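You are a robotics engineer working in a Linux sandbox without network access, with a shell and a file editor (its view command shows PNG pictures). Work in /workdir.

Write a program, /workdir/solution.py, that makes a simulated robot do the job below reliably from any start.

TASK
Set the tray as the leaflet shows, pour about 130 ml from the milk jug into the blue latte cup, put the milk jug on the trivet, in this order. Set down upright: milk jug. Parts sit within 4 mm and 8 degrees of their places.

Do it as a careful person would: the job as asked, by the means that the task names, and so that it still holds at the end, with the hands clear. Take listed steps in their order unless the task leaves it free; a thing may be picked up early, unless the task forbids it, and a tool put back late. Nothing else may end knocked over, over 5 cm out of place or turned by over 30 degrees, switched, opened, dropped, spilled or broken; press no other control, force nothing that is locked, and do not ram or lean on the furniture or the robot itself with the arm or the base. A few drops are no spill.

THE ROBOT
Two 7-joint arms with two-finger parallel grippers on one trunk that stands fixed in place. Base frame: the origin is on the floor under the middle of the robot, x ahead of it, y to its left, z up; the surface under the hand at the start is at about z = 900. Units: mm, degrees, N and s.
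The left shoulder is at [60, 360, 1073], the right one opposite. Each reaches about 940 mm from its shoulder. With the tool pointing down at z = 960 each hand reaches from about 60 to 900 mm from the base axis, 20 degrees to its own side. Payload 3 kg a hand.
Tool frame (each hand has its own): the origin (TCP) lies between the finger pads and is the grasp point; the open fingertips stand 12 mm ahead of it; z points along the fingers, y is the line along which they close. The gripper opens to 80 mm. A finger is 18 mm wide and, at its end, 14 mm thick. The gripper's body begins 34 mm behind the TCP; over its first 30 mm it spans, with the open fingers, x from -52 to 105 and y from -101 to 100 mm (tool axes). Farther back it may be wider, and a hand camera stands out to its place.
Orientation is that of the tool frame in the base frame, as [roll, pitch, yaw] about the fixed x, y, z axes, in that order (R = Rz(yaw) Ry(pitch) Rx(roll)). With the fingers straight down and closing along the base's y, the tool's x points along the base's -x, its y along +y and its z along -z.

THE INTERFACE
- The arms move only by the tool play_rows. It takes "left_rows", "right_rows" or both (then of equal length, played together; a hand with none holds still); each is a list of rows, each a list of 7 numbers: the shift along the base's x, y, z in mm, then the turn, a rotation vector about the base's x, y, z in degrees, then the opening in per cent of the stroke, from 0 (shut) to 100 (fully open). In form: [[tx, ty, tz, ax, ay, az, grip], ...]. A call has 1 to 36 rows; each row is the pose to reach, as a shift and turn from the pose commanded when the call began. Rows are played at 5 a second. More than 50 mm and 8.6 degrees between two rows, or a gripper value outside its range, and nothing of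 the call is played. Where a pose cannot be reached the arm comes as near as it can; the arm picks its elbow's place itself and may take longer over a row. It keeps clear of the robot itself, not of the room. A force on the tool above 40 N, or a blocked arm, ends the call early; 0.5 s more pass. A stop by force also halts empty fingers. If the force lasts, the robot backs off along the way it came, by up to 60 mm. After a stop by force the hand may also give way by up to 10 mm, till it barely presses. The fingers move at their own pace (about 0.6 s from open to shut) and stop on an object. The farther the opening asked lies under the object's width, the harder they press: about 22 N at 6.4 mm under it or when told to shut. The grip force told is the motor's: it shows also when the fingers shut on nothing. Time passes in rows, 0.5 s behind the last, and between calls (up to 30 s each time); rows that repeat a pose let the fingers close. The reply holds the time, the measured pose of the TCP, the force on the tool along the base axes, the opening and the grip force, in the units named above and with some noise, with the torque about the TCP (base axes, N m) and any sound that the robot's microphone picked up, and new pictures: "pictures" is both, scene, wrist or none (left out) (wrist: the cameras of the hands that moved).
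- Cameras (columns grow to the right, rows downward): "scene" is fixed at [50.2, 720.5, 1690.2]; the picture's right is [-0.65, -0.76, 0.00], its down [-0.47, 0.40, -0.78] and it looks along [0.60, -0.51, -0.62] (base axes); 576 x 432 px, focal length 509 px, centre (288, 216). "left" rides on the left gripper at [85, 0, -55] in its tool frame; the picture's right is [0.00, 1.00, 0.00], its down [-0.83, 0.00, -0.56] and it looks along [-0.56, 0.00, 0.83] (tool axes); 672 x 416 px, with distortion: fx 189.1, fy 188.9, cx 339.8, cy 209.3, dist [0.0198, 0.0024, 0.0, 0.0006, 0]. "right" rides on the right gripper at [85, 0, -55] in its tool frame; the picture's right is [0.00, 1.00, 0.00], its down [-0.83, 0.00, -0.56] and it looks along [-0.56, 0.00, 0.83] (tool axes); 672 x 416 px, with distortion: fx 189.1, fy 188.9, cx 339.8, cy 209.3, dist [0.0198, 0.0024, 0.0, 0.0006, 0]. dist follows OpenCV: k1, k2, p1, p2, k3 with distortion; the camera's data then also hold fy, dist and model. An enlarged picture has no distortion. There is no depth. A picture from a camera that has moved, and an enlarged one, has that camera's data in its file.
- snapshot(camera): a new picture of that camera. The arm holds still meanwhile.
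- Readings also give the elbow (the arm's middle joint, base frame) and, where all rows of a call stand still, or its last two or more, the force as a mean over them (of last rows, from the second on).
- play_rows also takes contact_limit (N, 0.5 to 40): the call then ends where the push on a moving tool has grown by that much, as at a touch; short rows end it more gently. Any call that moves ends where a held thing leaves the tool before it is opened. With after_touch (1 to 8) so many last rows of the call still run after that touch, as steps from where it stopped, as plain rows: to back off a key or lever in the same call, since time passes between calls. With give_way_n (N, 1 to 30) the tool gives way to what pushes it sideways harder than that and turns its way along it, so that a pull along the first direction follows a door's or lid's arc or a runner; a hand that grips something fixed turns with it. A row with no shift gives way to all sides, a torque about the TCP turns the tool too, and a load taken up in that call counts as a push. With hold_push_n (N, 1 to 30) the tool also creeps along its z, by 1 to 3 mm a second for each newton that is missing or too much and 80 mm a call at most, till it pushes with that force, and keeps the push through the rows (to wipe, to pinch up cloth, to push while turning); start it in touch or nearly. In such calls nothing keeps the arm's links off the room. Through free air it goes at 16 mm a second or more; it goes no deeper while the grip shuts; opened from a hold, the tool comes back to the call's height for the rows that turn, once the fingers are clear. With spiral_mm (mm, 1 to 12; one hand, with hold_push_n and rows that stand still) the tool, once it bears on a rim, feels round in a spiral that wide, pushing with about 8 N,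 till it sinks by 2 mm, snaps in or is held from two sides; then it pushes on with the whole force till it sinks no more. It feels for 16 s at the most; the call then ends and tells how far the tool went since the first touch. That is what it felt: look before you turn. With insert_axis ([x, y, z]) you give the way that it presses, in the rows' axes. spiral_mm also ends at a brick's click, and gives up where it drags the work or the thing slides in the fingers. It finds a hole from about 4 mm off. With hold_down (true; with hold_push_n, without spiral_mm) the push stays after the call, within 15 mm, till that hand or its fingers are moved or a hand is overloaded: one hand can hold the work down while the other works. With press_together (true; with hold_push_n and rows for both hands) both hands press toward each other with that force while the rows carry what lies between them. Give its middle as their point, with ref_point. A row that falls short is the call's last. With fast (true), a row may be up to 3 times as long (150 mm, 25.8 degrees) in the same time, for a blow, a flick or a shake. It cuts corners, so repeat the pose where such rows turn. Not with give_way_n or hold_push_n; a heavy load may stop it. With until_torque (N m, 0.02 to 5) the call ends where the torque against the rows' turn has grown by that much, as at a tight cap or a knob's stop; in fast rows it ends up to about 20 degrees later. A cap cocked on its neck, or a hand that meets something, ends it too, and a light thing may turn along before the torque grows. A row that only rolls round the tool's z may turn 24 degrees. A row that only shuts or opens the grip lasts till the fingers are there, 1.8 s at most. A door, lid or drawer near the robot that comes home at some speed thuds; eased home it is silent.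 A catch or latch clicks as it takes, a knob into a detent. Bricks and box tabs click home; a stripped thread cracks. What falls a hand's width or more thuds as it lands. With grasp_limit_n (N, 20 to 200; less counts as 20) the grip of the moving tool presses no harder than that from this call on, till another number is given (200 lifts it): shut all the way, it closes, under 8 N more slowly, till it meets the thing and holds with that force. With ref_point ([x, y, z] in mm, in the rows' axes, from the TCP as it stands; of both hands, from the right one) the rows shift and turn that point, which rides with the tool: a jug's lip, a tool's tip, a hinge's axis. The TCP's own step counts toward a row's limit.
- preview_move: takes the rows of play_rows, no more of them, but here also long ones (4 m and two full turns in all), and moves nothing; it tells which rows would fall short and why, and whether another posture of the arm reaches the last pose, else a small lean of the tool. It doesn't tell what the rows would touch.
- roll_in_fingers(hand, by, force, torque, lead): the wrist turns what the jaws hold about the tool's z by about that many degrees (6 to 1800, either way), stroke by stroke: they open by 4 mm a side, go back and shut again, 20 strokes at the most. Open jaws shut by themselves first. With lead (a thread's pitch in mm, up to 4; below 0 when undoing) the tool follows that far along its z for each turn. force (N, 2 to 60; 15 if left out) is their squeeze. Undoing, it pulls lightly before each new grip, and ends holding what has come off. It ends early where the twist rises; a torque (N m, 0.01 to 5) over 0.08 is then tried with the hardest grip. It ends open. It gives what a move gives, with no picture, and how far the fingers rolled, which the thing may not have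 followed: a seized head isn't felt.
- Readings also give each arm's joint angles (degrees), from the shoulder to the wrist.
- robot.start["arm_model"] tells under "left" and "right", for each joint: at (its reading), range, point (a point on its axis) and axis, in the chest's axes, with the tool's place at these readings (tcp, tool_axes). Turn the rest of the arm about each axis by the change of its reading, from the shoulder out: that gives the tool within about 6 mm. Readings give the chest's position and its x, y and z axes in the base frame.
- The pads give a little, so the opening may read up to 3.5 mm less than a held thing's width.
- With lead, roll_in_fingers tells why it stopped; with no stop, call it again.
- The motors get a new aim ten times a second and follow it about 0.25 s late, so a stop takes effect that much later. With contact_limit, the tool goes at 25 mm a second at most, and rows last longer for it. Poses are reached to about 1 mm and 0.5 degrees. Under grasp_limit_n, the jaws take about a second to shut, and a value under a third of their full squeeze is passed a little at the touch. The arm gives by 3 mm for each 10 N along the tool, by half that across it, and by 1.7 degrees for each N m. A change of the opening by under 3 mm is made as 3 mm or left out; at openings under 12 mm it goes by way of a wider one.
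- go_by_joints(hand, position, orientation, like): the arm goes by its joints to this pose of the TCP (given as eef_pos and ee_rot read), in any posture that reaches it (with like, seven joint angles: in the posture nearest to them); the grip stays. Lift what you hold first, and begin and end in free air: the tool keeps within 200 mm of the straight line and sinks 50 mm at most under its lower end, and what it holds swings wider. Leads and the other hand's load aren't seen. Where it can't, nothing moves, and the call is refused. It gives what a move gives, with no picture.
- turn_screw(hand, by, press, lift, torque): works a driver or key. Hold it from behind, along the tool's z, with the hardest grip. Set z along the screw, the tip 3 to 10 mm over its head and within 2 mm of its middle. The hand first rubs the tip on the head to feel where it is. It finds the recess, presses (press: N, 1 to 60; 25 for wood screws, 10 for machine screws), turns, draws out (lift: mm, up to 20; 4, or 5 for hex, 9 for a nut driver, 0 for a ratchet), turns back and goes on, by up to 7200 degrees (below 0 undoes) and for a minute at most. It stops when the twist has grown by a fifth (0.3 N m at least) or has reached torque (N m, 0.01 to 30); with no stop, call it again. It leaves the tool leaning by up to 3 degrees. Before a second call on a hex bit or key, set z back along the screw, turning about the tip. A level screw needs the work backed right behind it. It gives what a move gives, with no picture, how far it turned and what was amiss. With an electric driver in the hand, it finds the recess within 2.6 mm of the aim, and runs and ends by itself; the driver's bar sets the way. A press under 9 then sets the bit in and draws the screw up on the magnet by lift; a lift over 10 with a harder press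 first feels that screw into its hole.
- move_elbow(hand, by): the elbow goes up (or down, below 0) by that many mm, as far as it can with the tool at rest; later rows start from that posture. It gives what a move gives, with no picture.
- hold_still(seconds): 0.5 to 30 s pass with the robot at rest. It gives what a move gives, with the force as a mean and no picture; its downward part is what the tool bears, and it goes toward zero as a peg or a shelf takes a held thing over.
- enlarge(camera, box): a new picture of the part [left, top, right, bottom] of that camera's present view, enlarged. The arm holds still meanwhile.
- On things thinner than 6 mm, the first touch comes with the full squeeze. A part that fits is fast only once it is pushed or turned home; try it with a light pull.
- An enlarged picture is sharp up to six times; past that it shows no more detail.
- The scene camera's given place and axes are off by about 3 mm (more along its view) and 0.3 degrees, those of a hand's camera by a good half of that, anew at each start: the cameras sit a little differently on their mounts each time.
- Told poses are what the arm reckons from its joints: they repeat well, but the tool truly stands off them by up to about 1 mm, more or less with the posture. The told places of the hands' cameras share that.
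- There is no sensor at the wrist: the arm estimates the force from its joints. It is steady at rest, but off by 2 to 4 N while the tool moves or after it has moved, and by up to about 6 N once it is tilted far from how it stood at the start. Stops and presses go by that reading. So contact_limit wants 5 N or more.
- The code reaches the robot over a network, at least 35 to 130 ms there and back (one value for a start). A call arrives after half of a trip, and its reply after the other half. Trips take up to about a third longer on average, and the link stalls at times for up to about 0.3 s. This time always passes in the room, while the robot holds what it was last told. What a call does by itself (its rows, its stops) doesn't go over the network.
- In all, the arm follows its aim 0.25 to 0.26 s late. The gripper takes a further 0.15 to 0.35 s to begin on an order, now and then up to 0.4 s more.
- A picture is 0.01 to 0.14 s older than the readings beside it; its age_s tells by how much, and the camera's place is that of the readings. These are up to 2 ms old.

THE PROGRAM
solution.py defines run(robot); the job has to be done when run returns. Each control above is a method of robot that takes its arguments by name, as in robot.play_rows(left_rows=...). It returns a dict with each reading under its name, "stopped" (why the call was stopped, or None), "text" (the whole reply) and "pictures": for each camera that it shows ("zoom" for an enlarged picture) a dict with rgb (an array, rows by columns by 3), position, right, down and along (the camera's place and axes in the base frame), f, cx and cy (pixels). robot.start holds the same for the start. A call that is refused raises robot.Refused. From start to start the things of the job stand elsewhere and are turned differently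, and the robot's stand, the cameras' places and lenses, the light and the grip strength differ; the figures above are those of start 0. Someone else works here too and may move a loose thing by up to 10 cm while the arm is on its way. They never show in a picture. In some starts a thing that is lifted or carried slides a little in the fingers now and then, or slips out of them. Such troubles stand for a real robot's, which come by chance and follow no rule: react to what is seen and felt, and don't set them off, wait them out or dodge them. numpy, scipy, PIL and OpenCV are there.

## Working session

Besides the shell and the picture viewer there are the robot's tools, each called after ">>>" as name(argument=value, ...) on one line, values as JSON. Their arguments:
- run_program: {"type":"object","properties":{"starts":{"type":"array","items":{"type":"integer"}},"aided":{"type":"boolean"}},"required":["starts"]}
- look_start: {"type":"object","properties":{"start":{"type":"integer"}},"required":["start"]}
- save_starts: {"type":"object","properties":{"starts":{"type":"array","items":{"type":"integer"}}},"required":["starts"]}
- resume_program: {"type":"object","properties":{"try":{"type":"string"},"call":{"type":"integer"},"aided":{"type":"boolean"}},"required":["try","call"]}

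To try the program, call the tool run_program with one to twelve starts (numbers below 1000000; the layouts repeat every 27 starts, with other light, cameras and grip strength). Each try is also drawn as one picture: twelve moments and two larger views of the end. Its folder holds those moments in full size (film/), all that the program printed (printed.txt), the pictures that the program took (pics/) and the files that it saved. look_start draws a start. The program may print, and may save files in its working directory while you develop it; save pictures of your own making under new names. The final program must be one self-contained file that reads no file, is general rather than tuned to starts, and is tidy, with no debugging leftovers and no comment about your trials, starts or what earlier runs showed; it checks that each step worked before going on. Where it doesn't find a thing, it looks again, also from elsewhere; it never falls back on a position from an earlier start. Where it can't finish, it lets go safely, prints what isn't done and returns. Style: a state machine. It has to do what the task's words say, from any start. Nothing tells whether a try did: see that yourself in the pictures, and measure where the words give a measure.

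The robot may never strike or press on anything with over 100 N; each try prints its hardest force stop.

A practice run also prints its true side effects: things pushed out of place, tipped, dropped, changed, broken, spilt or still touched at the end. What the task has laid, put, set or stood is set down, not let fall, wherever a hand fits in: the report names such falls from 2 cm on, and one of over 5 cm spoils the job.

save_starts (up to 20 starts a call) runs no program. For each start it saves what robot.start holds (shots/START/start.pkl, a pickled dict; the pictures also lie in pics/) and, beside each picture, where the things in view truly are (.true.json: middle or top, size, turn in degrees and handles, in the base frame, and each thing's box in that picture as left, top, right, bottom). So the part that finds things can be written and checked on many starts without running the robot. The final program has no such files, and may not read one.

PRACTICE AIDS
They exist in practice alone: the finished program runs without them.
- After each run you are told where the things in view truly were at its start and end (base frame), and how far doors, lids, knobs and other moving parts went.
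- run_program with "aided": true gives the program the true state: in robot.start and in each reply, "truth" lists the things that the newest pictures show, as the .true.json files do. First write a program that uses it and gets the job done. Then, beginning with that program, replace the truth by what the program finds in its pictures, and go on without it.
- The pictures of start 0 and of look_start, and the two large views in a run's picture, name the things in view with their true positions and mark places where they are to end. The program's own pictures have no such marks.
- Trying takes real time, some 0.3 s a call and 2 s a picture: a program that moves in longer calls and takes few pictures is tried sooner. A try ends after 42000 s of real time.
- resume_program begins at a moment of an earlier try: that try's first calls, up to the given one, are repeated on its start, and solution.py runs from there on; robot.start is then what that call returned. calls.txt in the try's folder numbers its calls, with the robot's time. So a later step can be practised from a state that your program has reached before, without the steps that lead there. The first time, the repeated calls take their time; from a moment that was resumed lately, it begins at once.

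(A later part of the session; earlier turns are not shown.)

```bash
cd /workdir && ls && wc -l src/*.py && cat dev/build.sh && cat dev/y3.py
```

```text
__pycache__
dev
pics
runs
shots
solution.py
src
src_ctx3
src_ctx6
start0
tmp
   10 src/00_head.py
  207 src/10_geometry.py
  297 src/20_arm.py
  142 src/30_things.py
  115 src/40_views.py
  227 src/50_fit.py
   64 src/55_looks.py
  172 src/60_scout.py
  504 src/70_errands.py
  131 src/80_pour.py
  195 src/90_service.py
 2064 total
#!/bin/bash
# build.sh [extra files] -> solution.py
cd /workdir; python3 - "$@" <<'P'
import sys,glob
fs=sorted(glob.glob('src/*.py'))+['dev/'+a for a in sys.argv[1:]]
open('solution.py','w').write('\n\n\n'.join(open(f).read().strip('\n') for f in fs)+'\n')
P
python3 -m py_compile solution.py
# jug only: no tray, no pour
_sv=Service.survey
def survey(s):
    r=_sv(s); s.done|={n for n in PLACES if n!=JUG}; s.pourer.milk=130; return r
Service.survey=survey
_off=Room.offset
Room.offset=lambda s,n: np.zeros(4) if n==CUP else _off(s,n)
Room.riders=(lambda f: lambda s,n: [x for x in f(s,n) if x!=CUP])(Room.riders)
def inspect(s):
    if JUG in s.done:
        for i in range(2):
            s.scout.review([TRIVET,JUG]); ok=errand_for(JUG,s.scout).is_in_place(2.0)
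            if not i: s.room.arms[0].link.call('hold_still',seconds=15)
        if not ok: s.done.discard(JUG)
    s.done.add(INSPECTION); return s.choose_step
Service.inspect=inspect
```

```bash
cd /workdir && cat src/00_head.py src/10_geometry.py src/20_arm.py src/30_things.py
```

```text
"""Latte service: sets the tray as the leaflet shows, pours the milk and puts the jug on the trivet."""

from collections import namedtuple

import cv2
import numpy as np
from scipy.ndimage import grey_closing
from scipy.spatial.transform import Rotation


# ---------------------------------------------------------------- geometry

UP = np.array([0.0, 0.0, 1.0])
DOWN = np.diag([-1.0, 1.0, -1.0])


def vec(*values):
    return np.array(values if len(values) > 1 else values[0], float)


def squared(v):
    return np.einsum("...i,...i", v, v)


def length(v):
    return np.sqrt(squared(v))


def unit(v):
    return v / np.maximum(length(v), 1e-9)[..., None]


def wrapped(angle, period=360.0):
    return (angle + period / 2) % period - period / 2


def bearing(v):
    return np.degrees(np.arctan2(v[..., 1], v[..., 0]))


def frame(position=(0, 0, 0), axes=np.eye(3)):
    """Poses are 4 x 4 matrices; all helpers also take stacks of them."""
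    position = np.asarray(position, float)
    pose = np.zeros(np.broadcast_shapes(position.shape[:-1], axes.shape[:-2]) + (4, 4))
    pose[..., :3, :3], pose[..., :3, 3], pose[..., 3, 3] = axes, position, 1.0
    return pose


def shift(x=0.0, y=0.0, z=0.0):
    return frame(np.stack(np.broadcast_arrays(x, y, z), -1))


def turn(rotation_vector):
    v = np.array(rotation_vector, float)
    axes = Rotation.from_rotvec(v.reshape(-1, 3), degrees=True).as_matrix()
    return frame(axes=axes.reshape(v.shape + (3,)))


def rx(angle):
    return turn(np.multiply.outer(angle, (1, 0, 0)))


def ry(angle):
    return turn(np.multiply.outer(angle, (0, 1, 0)))


def rz(angle):
    return turn(np.multiply.outer(angle, (0, 0, 1)))


def about(point, motion):
    """The motion, made about that point instead of the origin."""
    return frame(point) @ motion @ frame(-np.asarray(point, float))


def place_of(pose):
    return pose[..., :3, 3]


def yaw_of(pose):
    return bearing(pose[..., :3, 0])


def tilt_of(pose):
    return np.degrees(np.arccos(np.clip(pose[..., 2, 2], -1, 1)))


def inverse(pose):
    return np.linalg.inv(pose)


def apply(pose, points):
    return points @ np.swapaxes(pose[..., :3, :3], -1, -2) + pose[..., None, :3, 3]


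def at(pose, x=0.0, y=0.0, z=0.0):
    return place_of(pose @ shift(x, y, z))


def turn_between(a, b):
    """The rotation vector, in base axes, that takes the axes of a to those of b."""
    change = b[..., :3, :3] @ np.swapaxes(a[..., :3, :3], -1, -2)
    return Rotation.from_matrix(change.reshape(-1, 3, 3)).as_rotvec(degrees=True).reshape(change.shape[:-1])


def near(a, b, millimetres, degrees):
    return length(place_of(a) - place_of(b)) <= millimetres and length(turn_between(a, b)) <= degrees


def lean_and_spin(pose):
    """Splits a pose's rotation into turn(lean) @ rz(spin)."""
    lean = unit(np.cross(UP, pose[..., :3, 2])) * tilt_of(pose)[..., None]
    return lean, yaw_of(turn(-lean) @ pose)


def upright(pose):
    return frame(place_of(pose)) @ rz(lean_and_spin(pose)[1])


def glide(a, b, count, long_way=False):
    """Poses on the way from a to b. Lean and spin blend apart, so what is upright stays so."""
    (lean_a, spin_a), (lean_b, spin_b) = lean_and_spin(a), lean_and_spin(b)
    spin = wrapped(spin_b - spin_a)
    if long_way:
        spin = spin - 360 * np.sign(spin)
    part = np.arange(1, count + 1) / count

    def blend(first, last):
        return first[..., None, :] + (last - first)[..., None, :] * part[:, None]

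    return (frame(blend(place_of(a), place_of(b))) @ turn(blend(lean_a, lean_b))
            @ rz(np.asarray(spin_a)[..., None] + np.asarray(spin)[..., None] * part))


def grid(*choices):
    """Every combination of the choices, as one flat array for each."""
    return [g.ravel().astype(float) for g in np.meshgrid(*choices, indexing="ij")]


def cheapest(costs, count):
    """The indices of the lowest finite costs."""
    order = np.argsort(costs)[:count]
    return order[np.isfinite(costs[order])]


def square(middle, half):
    """The corners of a level square."""
    return middle + np.stack(grid((-half, half), (-half, half), (0,)), -1)


def hand_axes(heading=0.0, tilt=0.0, roll=0.0):
    """Fingers down, then leant toward the heading; at roll 0 the camera trails the fingers."""
    return rz(heading) @ ry(-np.asarray(tilt)) @ frame(axes=DOWN) @ rz(roll)


class Solid:
    """A box or a cylinder that the hands keep clear of, by a margin."""

    def __init__(self, pose, half, is_round, margin=0.0):
        self.pose, self.half, self.is_round, self.margin = pose, vec(half), is_round, margin

    def placed(self, pose, margin=0.0):
        return Solid(pose @ self.pose, self.half, self.is_round, self.margin + margin)

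    def gap(self, points):
        local = (points - place_of(self.pose)) @ self.pose[:3, :3]
        x, y, z = np.moveaxis(np.abs(local) - self.half, -1, 0)
        if self.is_round:
            x, y = np.hypot(local[..., 0], local[..., 1]) - self.half[0], np.minimum(z, 0)
        outside = np.sqrt(np.maximum(x, 0) ** 2 + np.maximum(y, 0) ** 2 + np.maximum(z, 0) ** 2)
        return outside + np.minimum(np.maximum(np.maximum(x, y), z), 0) - self.margin

    def blocks(self, eye, points):
        """Whether the solid stands between the eye and each point."""
        start = (eye - place_of(self.pose)) @ self.pose[:3, :3]
        ray = (points - eye) @ self.pose[:3, :3] + 1e-9
        crossings = np.stack([(-self.half - start) / ray, (self.half - start) / ray])
        enter, leave = crossings.min(0).max(-1), crossings.max(0).min(-1)
        if self.is_round:
            flat = (ray[..., :2] ** 2).sum(-1)
            nearest = -ray[..., :2] @ start[:2] / flat
            chord = np.sqrt(np.maximum(nearest ** 2 + (self.half[0] ** 2 - start[:2] @ start[:2]) / flat, 0))
            enter, leave = np.maximum(enter, nearest - chord), np.minimum(leave, nearest + chord)
        return np.maximum(enter, 0) < np.minimum(leave, 0.995)

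    def skin(self, spacing=24.0):
        """Points spread over the surface."""
        steps = [np.linspace(-h, h, int(2 * h / spacing) + 2) for h in self.half]
        if self.is_round:
            angle, z = grid(np.linspace(0, 2 * np.pi, int(7 * self.half[0] / spacing) + 6), steps[2])
            points = np.stack([self.half[0] * np.cos(angle), self.half[0] * np.sin(angle), z], -1)
        else:
            points = np.stack(grid(*steps), -1)
            points = points[(np.abs(points) > self.half - 1e-6).any(1)]
        return apply(self.pose, points)


def box(x, y, z, margin=0.0):
    span = vec(x, y, z)
    return Solid(frame(span.mean(1)), np.abs(span[:, 1] - span[:, 0]) / 2, False, margin)


def disc(radius, z, margin=0.0):
    return Solid(shift(z=np.mean(z)), (radius, radius, (z[1] - z[0]) / 2), True, margin)


def rod(a, b, radius, margin=0.0):
    a, b = vec(a), vec(b)
    along = unit(b - a)
    lean = unit(np.cross(UP, along)) * np.degrees(np.arccos(along[2]))
    return Solid(frame((a + b) / 2) @ turn(lean), (radius, radius, length(b - a) / 2), True, margin)


def clearance(solids, points, radius=0.0):
    """The least gap between the solids and each set of points (or of balls with that radius)."""
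    gaps = [(solid.gap(points) - radius).min(-1) for solid in solids]
    return np.min(gaps, 0) if gaps else np.full(points.shape[:-2], np.inf)
# ---------------------------------------------------------------- arms

FULL_OPENING = 80.0
FINGERTIP = 12.5
PAD_MIDDLE = 4.0
EMPTY = frame(axes=DOWN)
HAND = [
    box((-20, 20), (-101, 101), (-34, -56)),
    box((-30, 30), (-101, 101), (-56, -112)),
    box((-52, -30), (-18, 18), (-45, -80)),
    box((30, 105), (-18, 18), (-45, -80)),
    disc(50, (-230, -112)),
    box((-25, 25), (-95, -50), (-115, -160)),
]
HAND_BODY = np.concatenate([solid.skin() for solid in HAND])
LINK_RADIUS = 66.0
READY_JOINTS = (0, -20, 0, 108, 0, 88, 0)


class Trouble(Exception):
    """A step did not go as it should."""


class Moved(Trouble):
    """A thing is not where it was."""

    def __init__(self, name):
        super().__init__(f"the {name} is not where it was")
        self.name = name


class Lost(Moved):
    """A thing has moved, and it is not known where to."""


class Stopped(Trouble):
    """The robot cut a move short."""


class Stuck(Trouble):
    """An arm can't get where it should."""


def hand_skin(opening):
    """Points on the hand, in the tool frame."""
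    x, side, z = grid((-9, 9), (-1, 1), (FINGERTIP, -4.5, -22))
    inner = np.stack([x, side * opening / 2, z], -1)
    outer = np.stack([x, side * (opening / 2 + np.where(z < -10, 25, 14)), z], -1)
    return np.concatenate([inner, outer, HAND_BODY])


def finger_solids(opening):
    """The fingers and the plate that they run on, in the tool frame."""
    solids = [box((-25, 25), (-101, 101), (-34, -56))]
    for side in (-1, 1):
        inner = side * (opening / 2 - 1)
        solids += [box((-10, 10), (inner, inner + side * 16), (-5, FINGERTIP + 1)),
                   box((-12, 12), (inner, inner + side * 28), (-34, -5))]
    return solids


def crowding(solids, points, radius=0.0):
    """Grows as a way passes a solid closer than its ends do, and is infinite if it runs into one."""
    cost = 0.0
    for solid in solids:
        if solid.gap(points.mean(1)).min() > length(np.ptp(points[0], axis=0)) + radius:
            continue
        gaps = solid.gap(points).min(1) - radius
        ends = min(gaps[0], gaps[-1]) - 1.5
        if gaps.min() < min(0, ends):
            return np.inf
        cost += 0.05 * max(0, min(15, ends) - gaps.min())
    return cost


class Kinematics:
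    """Foretells the joint angles along a path: the arm moves its joints as little as it can."""

    def __init__(self, start, side):
        model = start["arm_model"][side]
        chest = frame(start["chest position"], vec(start["chest axes"]).T)
        self.zero, self.limits = vec(model["at"]), vec(model["range"]).T
        self.points = apply(chest, vec(model["point"]))
        self.axes = unit(vec(model["axis"]) @ chest[:3, :3].T)
        self.tool = chest @ frame(model["tcp"], vec(model["tool_axes"]).T)
        self.cross = np.cross(np.eye(3), self.axes[:, None, :])

    def forward(self, joints):
        """The tool poses, and the points and axes of the joints, for a stack of joint angles."""
        angle = np.radians(joints - self.zero)[..., None, None]
        turns = np.eye(3) + np.sin(angle) * self.cross + (1 - np.cos(angle)) * (self.cross @ self.cross)
        points, axes = np.empty((2, len(joints), 7, 3))
        rotation, offset = np.eye(3), np.zeros(3)
        for i in range(7):
            points[:, i], axes[:, i] = rotation @ self.points[i] + offset, rotation @ self.axes[i]
            rotation = rotation @ turns[:, i]
            offset = points[:, i] - rotation @ self.points[i]
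        return frame(offset, rotation) @ self.tool, points, axes

    def track(self, joints, paths):
        """The joint angles along each path, and how much the worst posture on it strains the arm."""
        joints = np.array(np.broadcast_to(joints, (len(paths), 7)))
        history, strain, slack = [], np.zeros(len(paths)), np.maximum(2 - self.margins(joints), 0)
        for goal in np.swapaxes(paths, 0, 1):
            for _ in range(3):
                pose, points, axes = self.forward(joints)
                twist = np.cross(pose[:, :3, :3], goal[:, :3, :3], axis=1).sum(2) / 2
                error = np.concatenate([(place_of(goal) - place_of(pose)) / 300, twist], 1)
                rates = np.concatenate([np.cross(axes, place_of(pose)[:, None] - points) / 300, axes], 2)
                pull = np.linalg.solve(np.swapaxes(rates, 1, 2) @ rates + 1e-3 * np.eye(6), error[..., None])
                joints = joints + np.clip(np.degrees(rates @ pull)[..., 0], -25, 25)
            history.append(joints)
            strain = np.maximum(strain, self.strain(joints, slack) + np.where(length(error) > 0.006, np.inf, 0))
        return np.stack(history, 1), strain

    def margins(self, joints):
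        """The degrees left to each joint's limits, to a stretched elbow and to a straight wrist."""
        low, high = self.limits
        return np.concatenate([joints - low - 5, high - joints - 5, 2 * (joints[:, [3]] - 38), joints[:, [5]] - 12], 1)

    def strain(self, joints, slack=0.0):
        margins = self.margins(joints) + slack
        return np.where(margins.min(1) < 0, np.inf, (np.maximum(1 - margins / 25, 0) ** 2).sum(1))

    def rate(self, joints, goals, in_hand=EMPTY):
        """What it costs to bring the tool from these joint angles to each goal, and the joint angles there."""
        joints = np.broadcast_to(joints, (len(goals), 7))
        starts = self.forward(joints)[0]
        costs, ends = [], []
        for long_way in (False, True):
            paths = glide(starts @ in_hand, goals @ in_hand, 14, long_way) @ inverse(in_hand)[..., None, :, :]
            history, strain = self.track(joints, paths)
            costs.append(strain + np.abs(history[:, -1] - joints).max(1) / 600)
            ends.append(history[:, -1])
        return np.min(costs, 0), np.array(ends)[np.argmin(costs, 0), np.arange(len(goals))]

    def links(self, joints):
        """The middles of balls that cover the forearm and the wrist."""
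        points = self.forward(joints)[1]
        part = np.linspace(0, 1, 6)[:, None]
        return points[:, [3]] * (1 - part) + points[:, [4]] * part


class Stance:
    """An arm's posture and load, as they are or as they would be."""

    def __init__(self, kinematics, joints, pose, opening, held=None, in_hand=EMPTY):
        self.kinematics, self.joints, self.pose, self.in_hand = kinematics, joints, pose, in_hand
        load = [apply(in_hand, solid.skin(16)) for solid in SHAPES.get(held, ())]
        self.skin = np.concatenate([hand_skin(opening)] + load)

    def along(self, path):
        """The joint angles along a path, and the strain on it."""
        history, strain = self.kinematics.track(self.joints, np.array(path)[None])
        return history[0], strain[0]

    def crowding(self, path, history, solids):
        links = self.kinematics.links(np.concatenate([[self.joints], history]))
        return (crowding(solids, links, LINK_RADIUS)
                + crowding(solids, apply(np.concatenate([[self.pose], path]), self.skin)))

    def route(self, goal, solids):
        """A low, free way to the goal: up or back, across and down. None if there is none."""
        a, b = self.pose @ self.in_hand, goal @ self.in_hand
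        rise, back_a, back_b = grid((0, 15, 30, 55, 95, 150, 230, 320), (0, 100, 220), (0, 100, 220))
        height = min(a[2, 3], b[2, 3]) + rise

        def corner(end, back):
            inward = unit(self.kinematics.points[0, :2] - end[:2, 3])
            return shift(back * inward[0], back * inward[1], np.maximum(height - end[2, 3], 0)) @ end

        first, second = corner(a, back_a), corner(b, back_b)
        paths = np.concatenate([np.concatenate(
            [glide(a, first, 6), glide(first, second, 24, long_way), glide(second, b, 6)], 1)
            for long_way in (False, True)]) @ inverse(self.in_hand)
        history, strain = self.kinematics.track(self.joints, paths)
        detour = np.tile(rise / 1000 + (back_a + back_b) / 1500, 2)
        costs = strain + detour + np.abs(history[:, -1] - self.joints).max(1) / 600
        best, least = None, np.inf
        for i in np.argsort(costs):
            if costs[i] >= least:
                break
            cost = costs[i] + self.crowding(paths[i], history[i], solids)
            if cost < least:
                best, least = paths[i], cost
        return best


class Link:
    """Calls the robot and keeps its newest readings."""

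    def __init__(self, robot):
        self.robot, self.readings = robot, dict(robot.start)

    def call(self, name, **arguments):
        try:
            reply = getattr(self.robot, name)(**arguments)
        except self.robot.Refused as refusal:
            raise Trouble(f"{name} was refused: {refusal}") from None
        self.readings.update(reply)
        return reply


class Arm:
    def __init__(self, link, side):
        self.link, self.side = link, side
        self.kinematics = Kinematics(link.readings, side)
        self.asked_opening = min(self.opening, FULL_OPENING)
        self.held, self.in_hand, self.home = None, EMPTY, self.pose
        self.camera = Camera(self, link.readings["pictures"][side])

    def reading(self, name):
        return self.link.readings[f"{self.side}_{name}"]

    @property
    def pose(self):
        axes = Rotation.from_euler("xyz", self.reading("ee_rot"), degrees=True).as_matrix()
        return frame(self.reading("eef_pos"), axes)

    @property
    def joints(self):
        return vec(self.reading("joint angles"))

    @property
    def opening(self):
        return self.reading("opening")

    @property
    def stance(self):
        opening = max(self.asked_opening if not self.held else 0, self.opening)
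        return Stance(self.kinematics, self.joints, self.pose, opening, self.held, self.in_hand)

    def limbs(self, margin=0.0):
        shoulder, elbow, wrist = self.kinematics.forward(self.joints[None])[1][0, [0, 3, 4]]
        return [rod(shoulder, elbow, LINK_RADIUS, margin),
                rod(elbow, wrist + 60 * unit(wrist - elbow), LINK_RADIUS, margin)]

    def solids(self):
        """This arm as an obstacle to the other."""
        return [box((-55, 105), (-101, 101), (-260, FINGERTIP)).placed(self.pose, 25), *self.limbs(39)]

    def blinds(self):
        """What of this arm can hide things from the other's camera."""
        hand = [*HAND, *finger_solids(self.opening), disc(LINK_RADIUS, (-330, -200))]
        return [solid.placed(self.pose) for solid in hand] + self.limbs()

    def play(self, poses, **options):
        """Plays one call. Returns why it was stopped, if it was."""
        now = self.pose
        grip = np.full((len(poses), 1), 100 * self.asked_opening / FULL_OPENING)
        rows = np.concatenate([place_of(poses) - place_of(now), turn_between(now, poses), grip], 1)
        return self.link.call("play_rows", **{f"{self.side}_rows": rows.round(3).tolist()}, **options)["stopped"]

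    def set_opening(self, opening, rows=2, **options):
        self.asked_opening = float(np.clip(opening, 0, FULL_OPENING))
        self.play(np.array([self.pose] * rows), **options)

    def follow(self, path, pace=1.0, touch=None):
        """Moves the tool along the poses, easing in and out. Returns whether it ended at a touch."""
        path = np.concatenate([[self.pose], np.reshape(path, (-1, 4, 4))])
        steps, turns = np.diff(place_of(path), axis=0), turn_between(path[:-1], path[1:])
        rows = np.maximum(np.maximum(length(steps) / 36, length(turns) / 6.2) / pace, 1e-6)
        clock = np.concatenate([[0], np.cumsum(rows)])
        calls = int(np.ceil(clock[-1] / 34))
        count = int(np.ceil(clock[-1] / calls))
        part = np.arange(1, count + 1) / count
        if touch is None:
            part = 0.4 * part + 0.6 * part ** 2 * (3 - 2 * part)
        for call in range(calls):
            index = np.interp((call + part) * clock[-1] / calls, clock, np.arange(len(path)))
            before = np.minimum(index.astype(int), len(steps) - 1)
            share = (index - before)[:, None]
            poses = frame(place_of(path[before]) + share * steps[before],
                          (turn(share * turns[before]) @ path[before])[:, :3, :3])
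            stopped = self.play(poses, **({"contact_limit": touch} if touch else {}))
            if stopped and touch:
                return True
            if stopped:
                raise Stopped(f"the {self.side} arm was stopped: {stopped}")
            if not near(self.pose, poses[-1], 8, 4):
                raise Stuck(f"the {self.side} arm fell short")
        return False

    def settle_at(self, pose, pace=0.5):
        """Goes to a near pose, and once more if it stands off."""
        self.follow(pose, pace)
        if not near(self.pose, pose, 0.6, 1):
            self.follow(pose, pace)

    def raise_elbow(self):
        self.link.call("move_elbow", hand=self.side, by=250)

    def relax(self):
        """Brings the arm back to its easiest posture, with the tool where it is."""
        if np.abs(self.joints - READY_JOINTS).max() > 20:
            self.link.call("go_by_joints", hand=self.side, position=self.reading("eef_pos"),
                           orientation=self.reading("ee_rot"), like=list(READY_JOINTS))
# ---------------------------------------------------------------- the things

TRAY, TRIVET, MACHINE = "serving board", "trivet", "espresso machine"
SAUCER, CUP, JUG, SPOON = "latte saucer", "blue latte cup", "milk jug", "latte spoon"
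BISCUIT_DISH, BISCUIT, SUGAR_DISH, SUGAR = "biscuit dish", "almond biscuit", "sugar dish", "sugar lump"

COUNTER_TOP = 900.0
BOARD_TOP = COUNTER_TOP + 9.5
WORKTOP = box((-2000, 2000), (-2000, 2000), (0, BOARD_TOP))

# A thing's frame has its origin under the middle of its foot, z up and x toward its handle.
SHAPES = {
    TRAY: [box((-165, 165), (-95, 95), (0, 16), 0.5)],
    TRIVET: [disc(56, (0, 8), 1)],
    SAUCER: [disc(70, (15, 21), 3), disc(50, (7, 15), 3), disc(30, (0, 7), 3)],
    BISCUIT_DISH: [disc(29, (11, 22), 0.5), disc(23, (0, 11), 0.5)],
    SUGAR_DISH: [disc(24, (10, 19), 0.5), disc(18, (0, 10), 0.5)],
    BISCUIT: [disc(16.5, (0, 19), 3)],
    SUGAR: [box((-8, 8), (-8, 8), (0, 16), 3)],
    SPOON: [box((-60, 60), (-11, 11), (0, 8), 4)],
    CUP: [disc(50, (25, 65), 3), disc(40, (0, 25), 3), box((45, 85), (-6, 6), (15, 60), 3)],
    JUG: [disc(44, (0, 70), 3), disc(42, (70, 110), 3),
          box((41, 77), (-9, 9), (28, 104), 4), box((-58, -35), (-12, 12), (90, 110), 5)],
}

# Measured from the spot under the machine's power button: its body, its drip tray, its filter handle,
# the things along the wall, and the room that the leaflet leans in.
FURNITURE = [
    box((-18, 400), (-178, 92), (0, 560), 15),
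    box((-57, 0), (-178, 92), (0, 61), 8),
    rod((-105, -65, 193), (0, -94, 208), 14, 20),
    box((85, 400), (-900, -178), (0, 150), 10),
    box((0, 330), (70, 600), (-200, 0)).placed(shift(x=-400) @ ry(-54), 8),
    box((-210, 400), (70, 600), (0, 268), 8),
]
# Till the machine is found, the hands stay high and near the robot.
UNSEEN = [box((730, 2000), (-2000, 2000), (0, 1500)), box((300, 2000), (-2000, 2000), (0, COUNTER_TOP + 280))]

# The leaflet's steps and then the jug: what each goes on, its place there, and the turn after which it looks the same.
PLACES = {
    SAUCER: (TRAY, shift(-78, 0, 11), 0),
    BISCUIT_DISH: (TRAY, shift(48, 34, 11), 0),
    BISCUIT: (BISCUIT_DISH, shift(z=8), 0),
    SUGAR_DISH: (TRAY, shift(122, 34, 11), 0),
    SUGAR: (SUGAR_DISH, shift(z=8), 90),
    SPOON: (TRAY, shift(80, -52, 11), 360),
    CUP: (SAUCER, shift(z=8) @ rz(180), 360),
    JUG: (TRIVET, shift(z=8), 0),
}
PARKING = {"left": shift(330, 400, 1270) @ EMPTY, "right": shift(330, -400, 1270) @ EMPTY}


class Room:
    """Where the things are believed to be, and the ways between them."""

    def __init__(self, arms):
        self.arms, self.poses, self.machine = arms, {}, None

    def other(self, arm):
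        return self.arms[arm is self.arms[0]]

    def holder(self, name):
        return next((arm for arm in self.arms if arm.held == name), None)

    def pose(self, name):
        arm = self.holder(name)
        return arm.pose @ arm.in_hand if arm else self.poses[name]

    def goal(self, name):
        """A thing's place. Where its base sits a hair off its own, that is halfway between the two."""
        base, place, _ = PLACES[name]
        spot = place_of(self.poses[base])
        if base in PLACES and length(place_of(self.goal(base)) - spot) < 3.5:
            spot = (spot + place_of(self.goal(base))) / 2
        return frame(spot) @ rz(yaw_of(self.poses[TRAY])) @ place

    def offset(self, name):
        """How far a thing is from its place: sideways and upward in mm, turned and tilted in degrees."""
        pose, period = inverse(self.goal(name)) @ self.pose(name), PLACES[name][2]
        middle = at(pose, *LOOKS[name].middle) - LOOKS[name].middle
        turned = abs(wrapped(lean_and_spin(pose)[1], period)) if period else 0.0
        return vec(length(middle[:2]), abs(middle[2]), turned, tilt_of(pose))

    def riders(self, name):
        """What stands in its place on the thing, or on that in turn."""
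        parts = [part for part, (base, _, _) in PLACES.items() if base == name and {base, part} <= set(self.poses)
                 and not self.holder(part) and self.offset(part)[0] < 12]
        return parts + [rider for part in parts for rider in self.riders(part)]

    def note(self, name, pose):
        """Takes in a sighting. What stands on the thing has moved with it."""
        if name in self.poses:
            old = self.poses[name]
            motion = pose @ inverse(old) if name == TRAY else frame(place_of(pose) - place_of(old))
            for part in self.riders(name):
                self.poses[part] = motion @ self.poses[part]
        self.poses[name] = pose
        arm = self.holder(name)
        if arm:
            arm.in_hand = inverse(arm.pose) @ pose

    def top(self, name):
        return place_of(self.pose(name))[2] + max(place_of(solid.pose)[2] + solid.half[2] for solid in SHAPES[name])

    def things(self, without=()):
        return [solid.placed(self.pose(name)) for name in self.poses if name not in without for solid in SHAPES[name]]

    def furniture(self):
        return UNSEEN if self.machine is None else [solid.placed(self.machine) for solid in FURNITURE]

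    def solids(self, without=()):
        return [WORKTOP] + self.furniture() + self.things(without)

    def obstacles(self, arm):
        return self.solids([arm.held]) + self.other(arm).solids()

    def move(self, arm, goals, pace=1.0):
        """Moves the tool to the first of the goals that has a free way. Returns whether one had."""
        for goal in goals:
            way = arm.stance.route(goal, self.obstacles(arm))
            if way is not None:
                arm.follow(way, pace)
                return True
        return False

    def park(self, arm):
        if not near(arm.pose, PARKING[arm.side], 10, 5):
            if not self.move(arm, [PARKING[arm.side]]):
                raise Stuck(f"the {arm.side} arm has no way out")
            arm.relax()

    def untangle(self):
        """Lifts the empty hands clear of the things, whatever their arms' postures, and unwinds the arms."""
        for arm in [arm for arm in self.arms if not arm.held]:
            back, aside = grid((0, -80, -160), vec(0, 80, 160) * np.sign(PARKING[arm.side][1, 3]))
            ways = glide(arm.pose, shift(back, aside, max(1270 - arm.pose[2, 3], 0)) @ arm.pose, 30)
            solids, skin = self.obstacles(arm), arm.stance.skin
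            costs = vec([crowding(solids, apply(np.concatenate([[arm.pose], way]), skin)) for way in ways])
            for way in ways[cheapest(costs - np.abs(aside) / 1000, 1)]:
                arm.play(way)
            if arm.pose[2, 3] > 1200 and arm.pose[0, 3] < 560:
                arm.relax()
```

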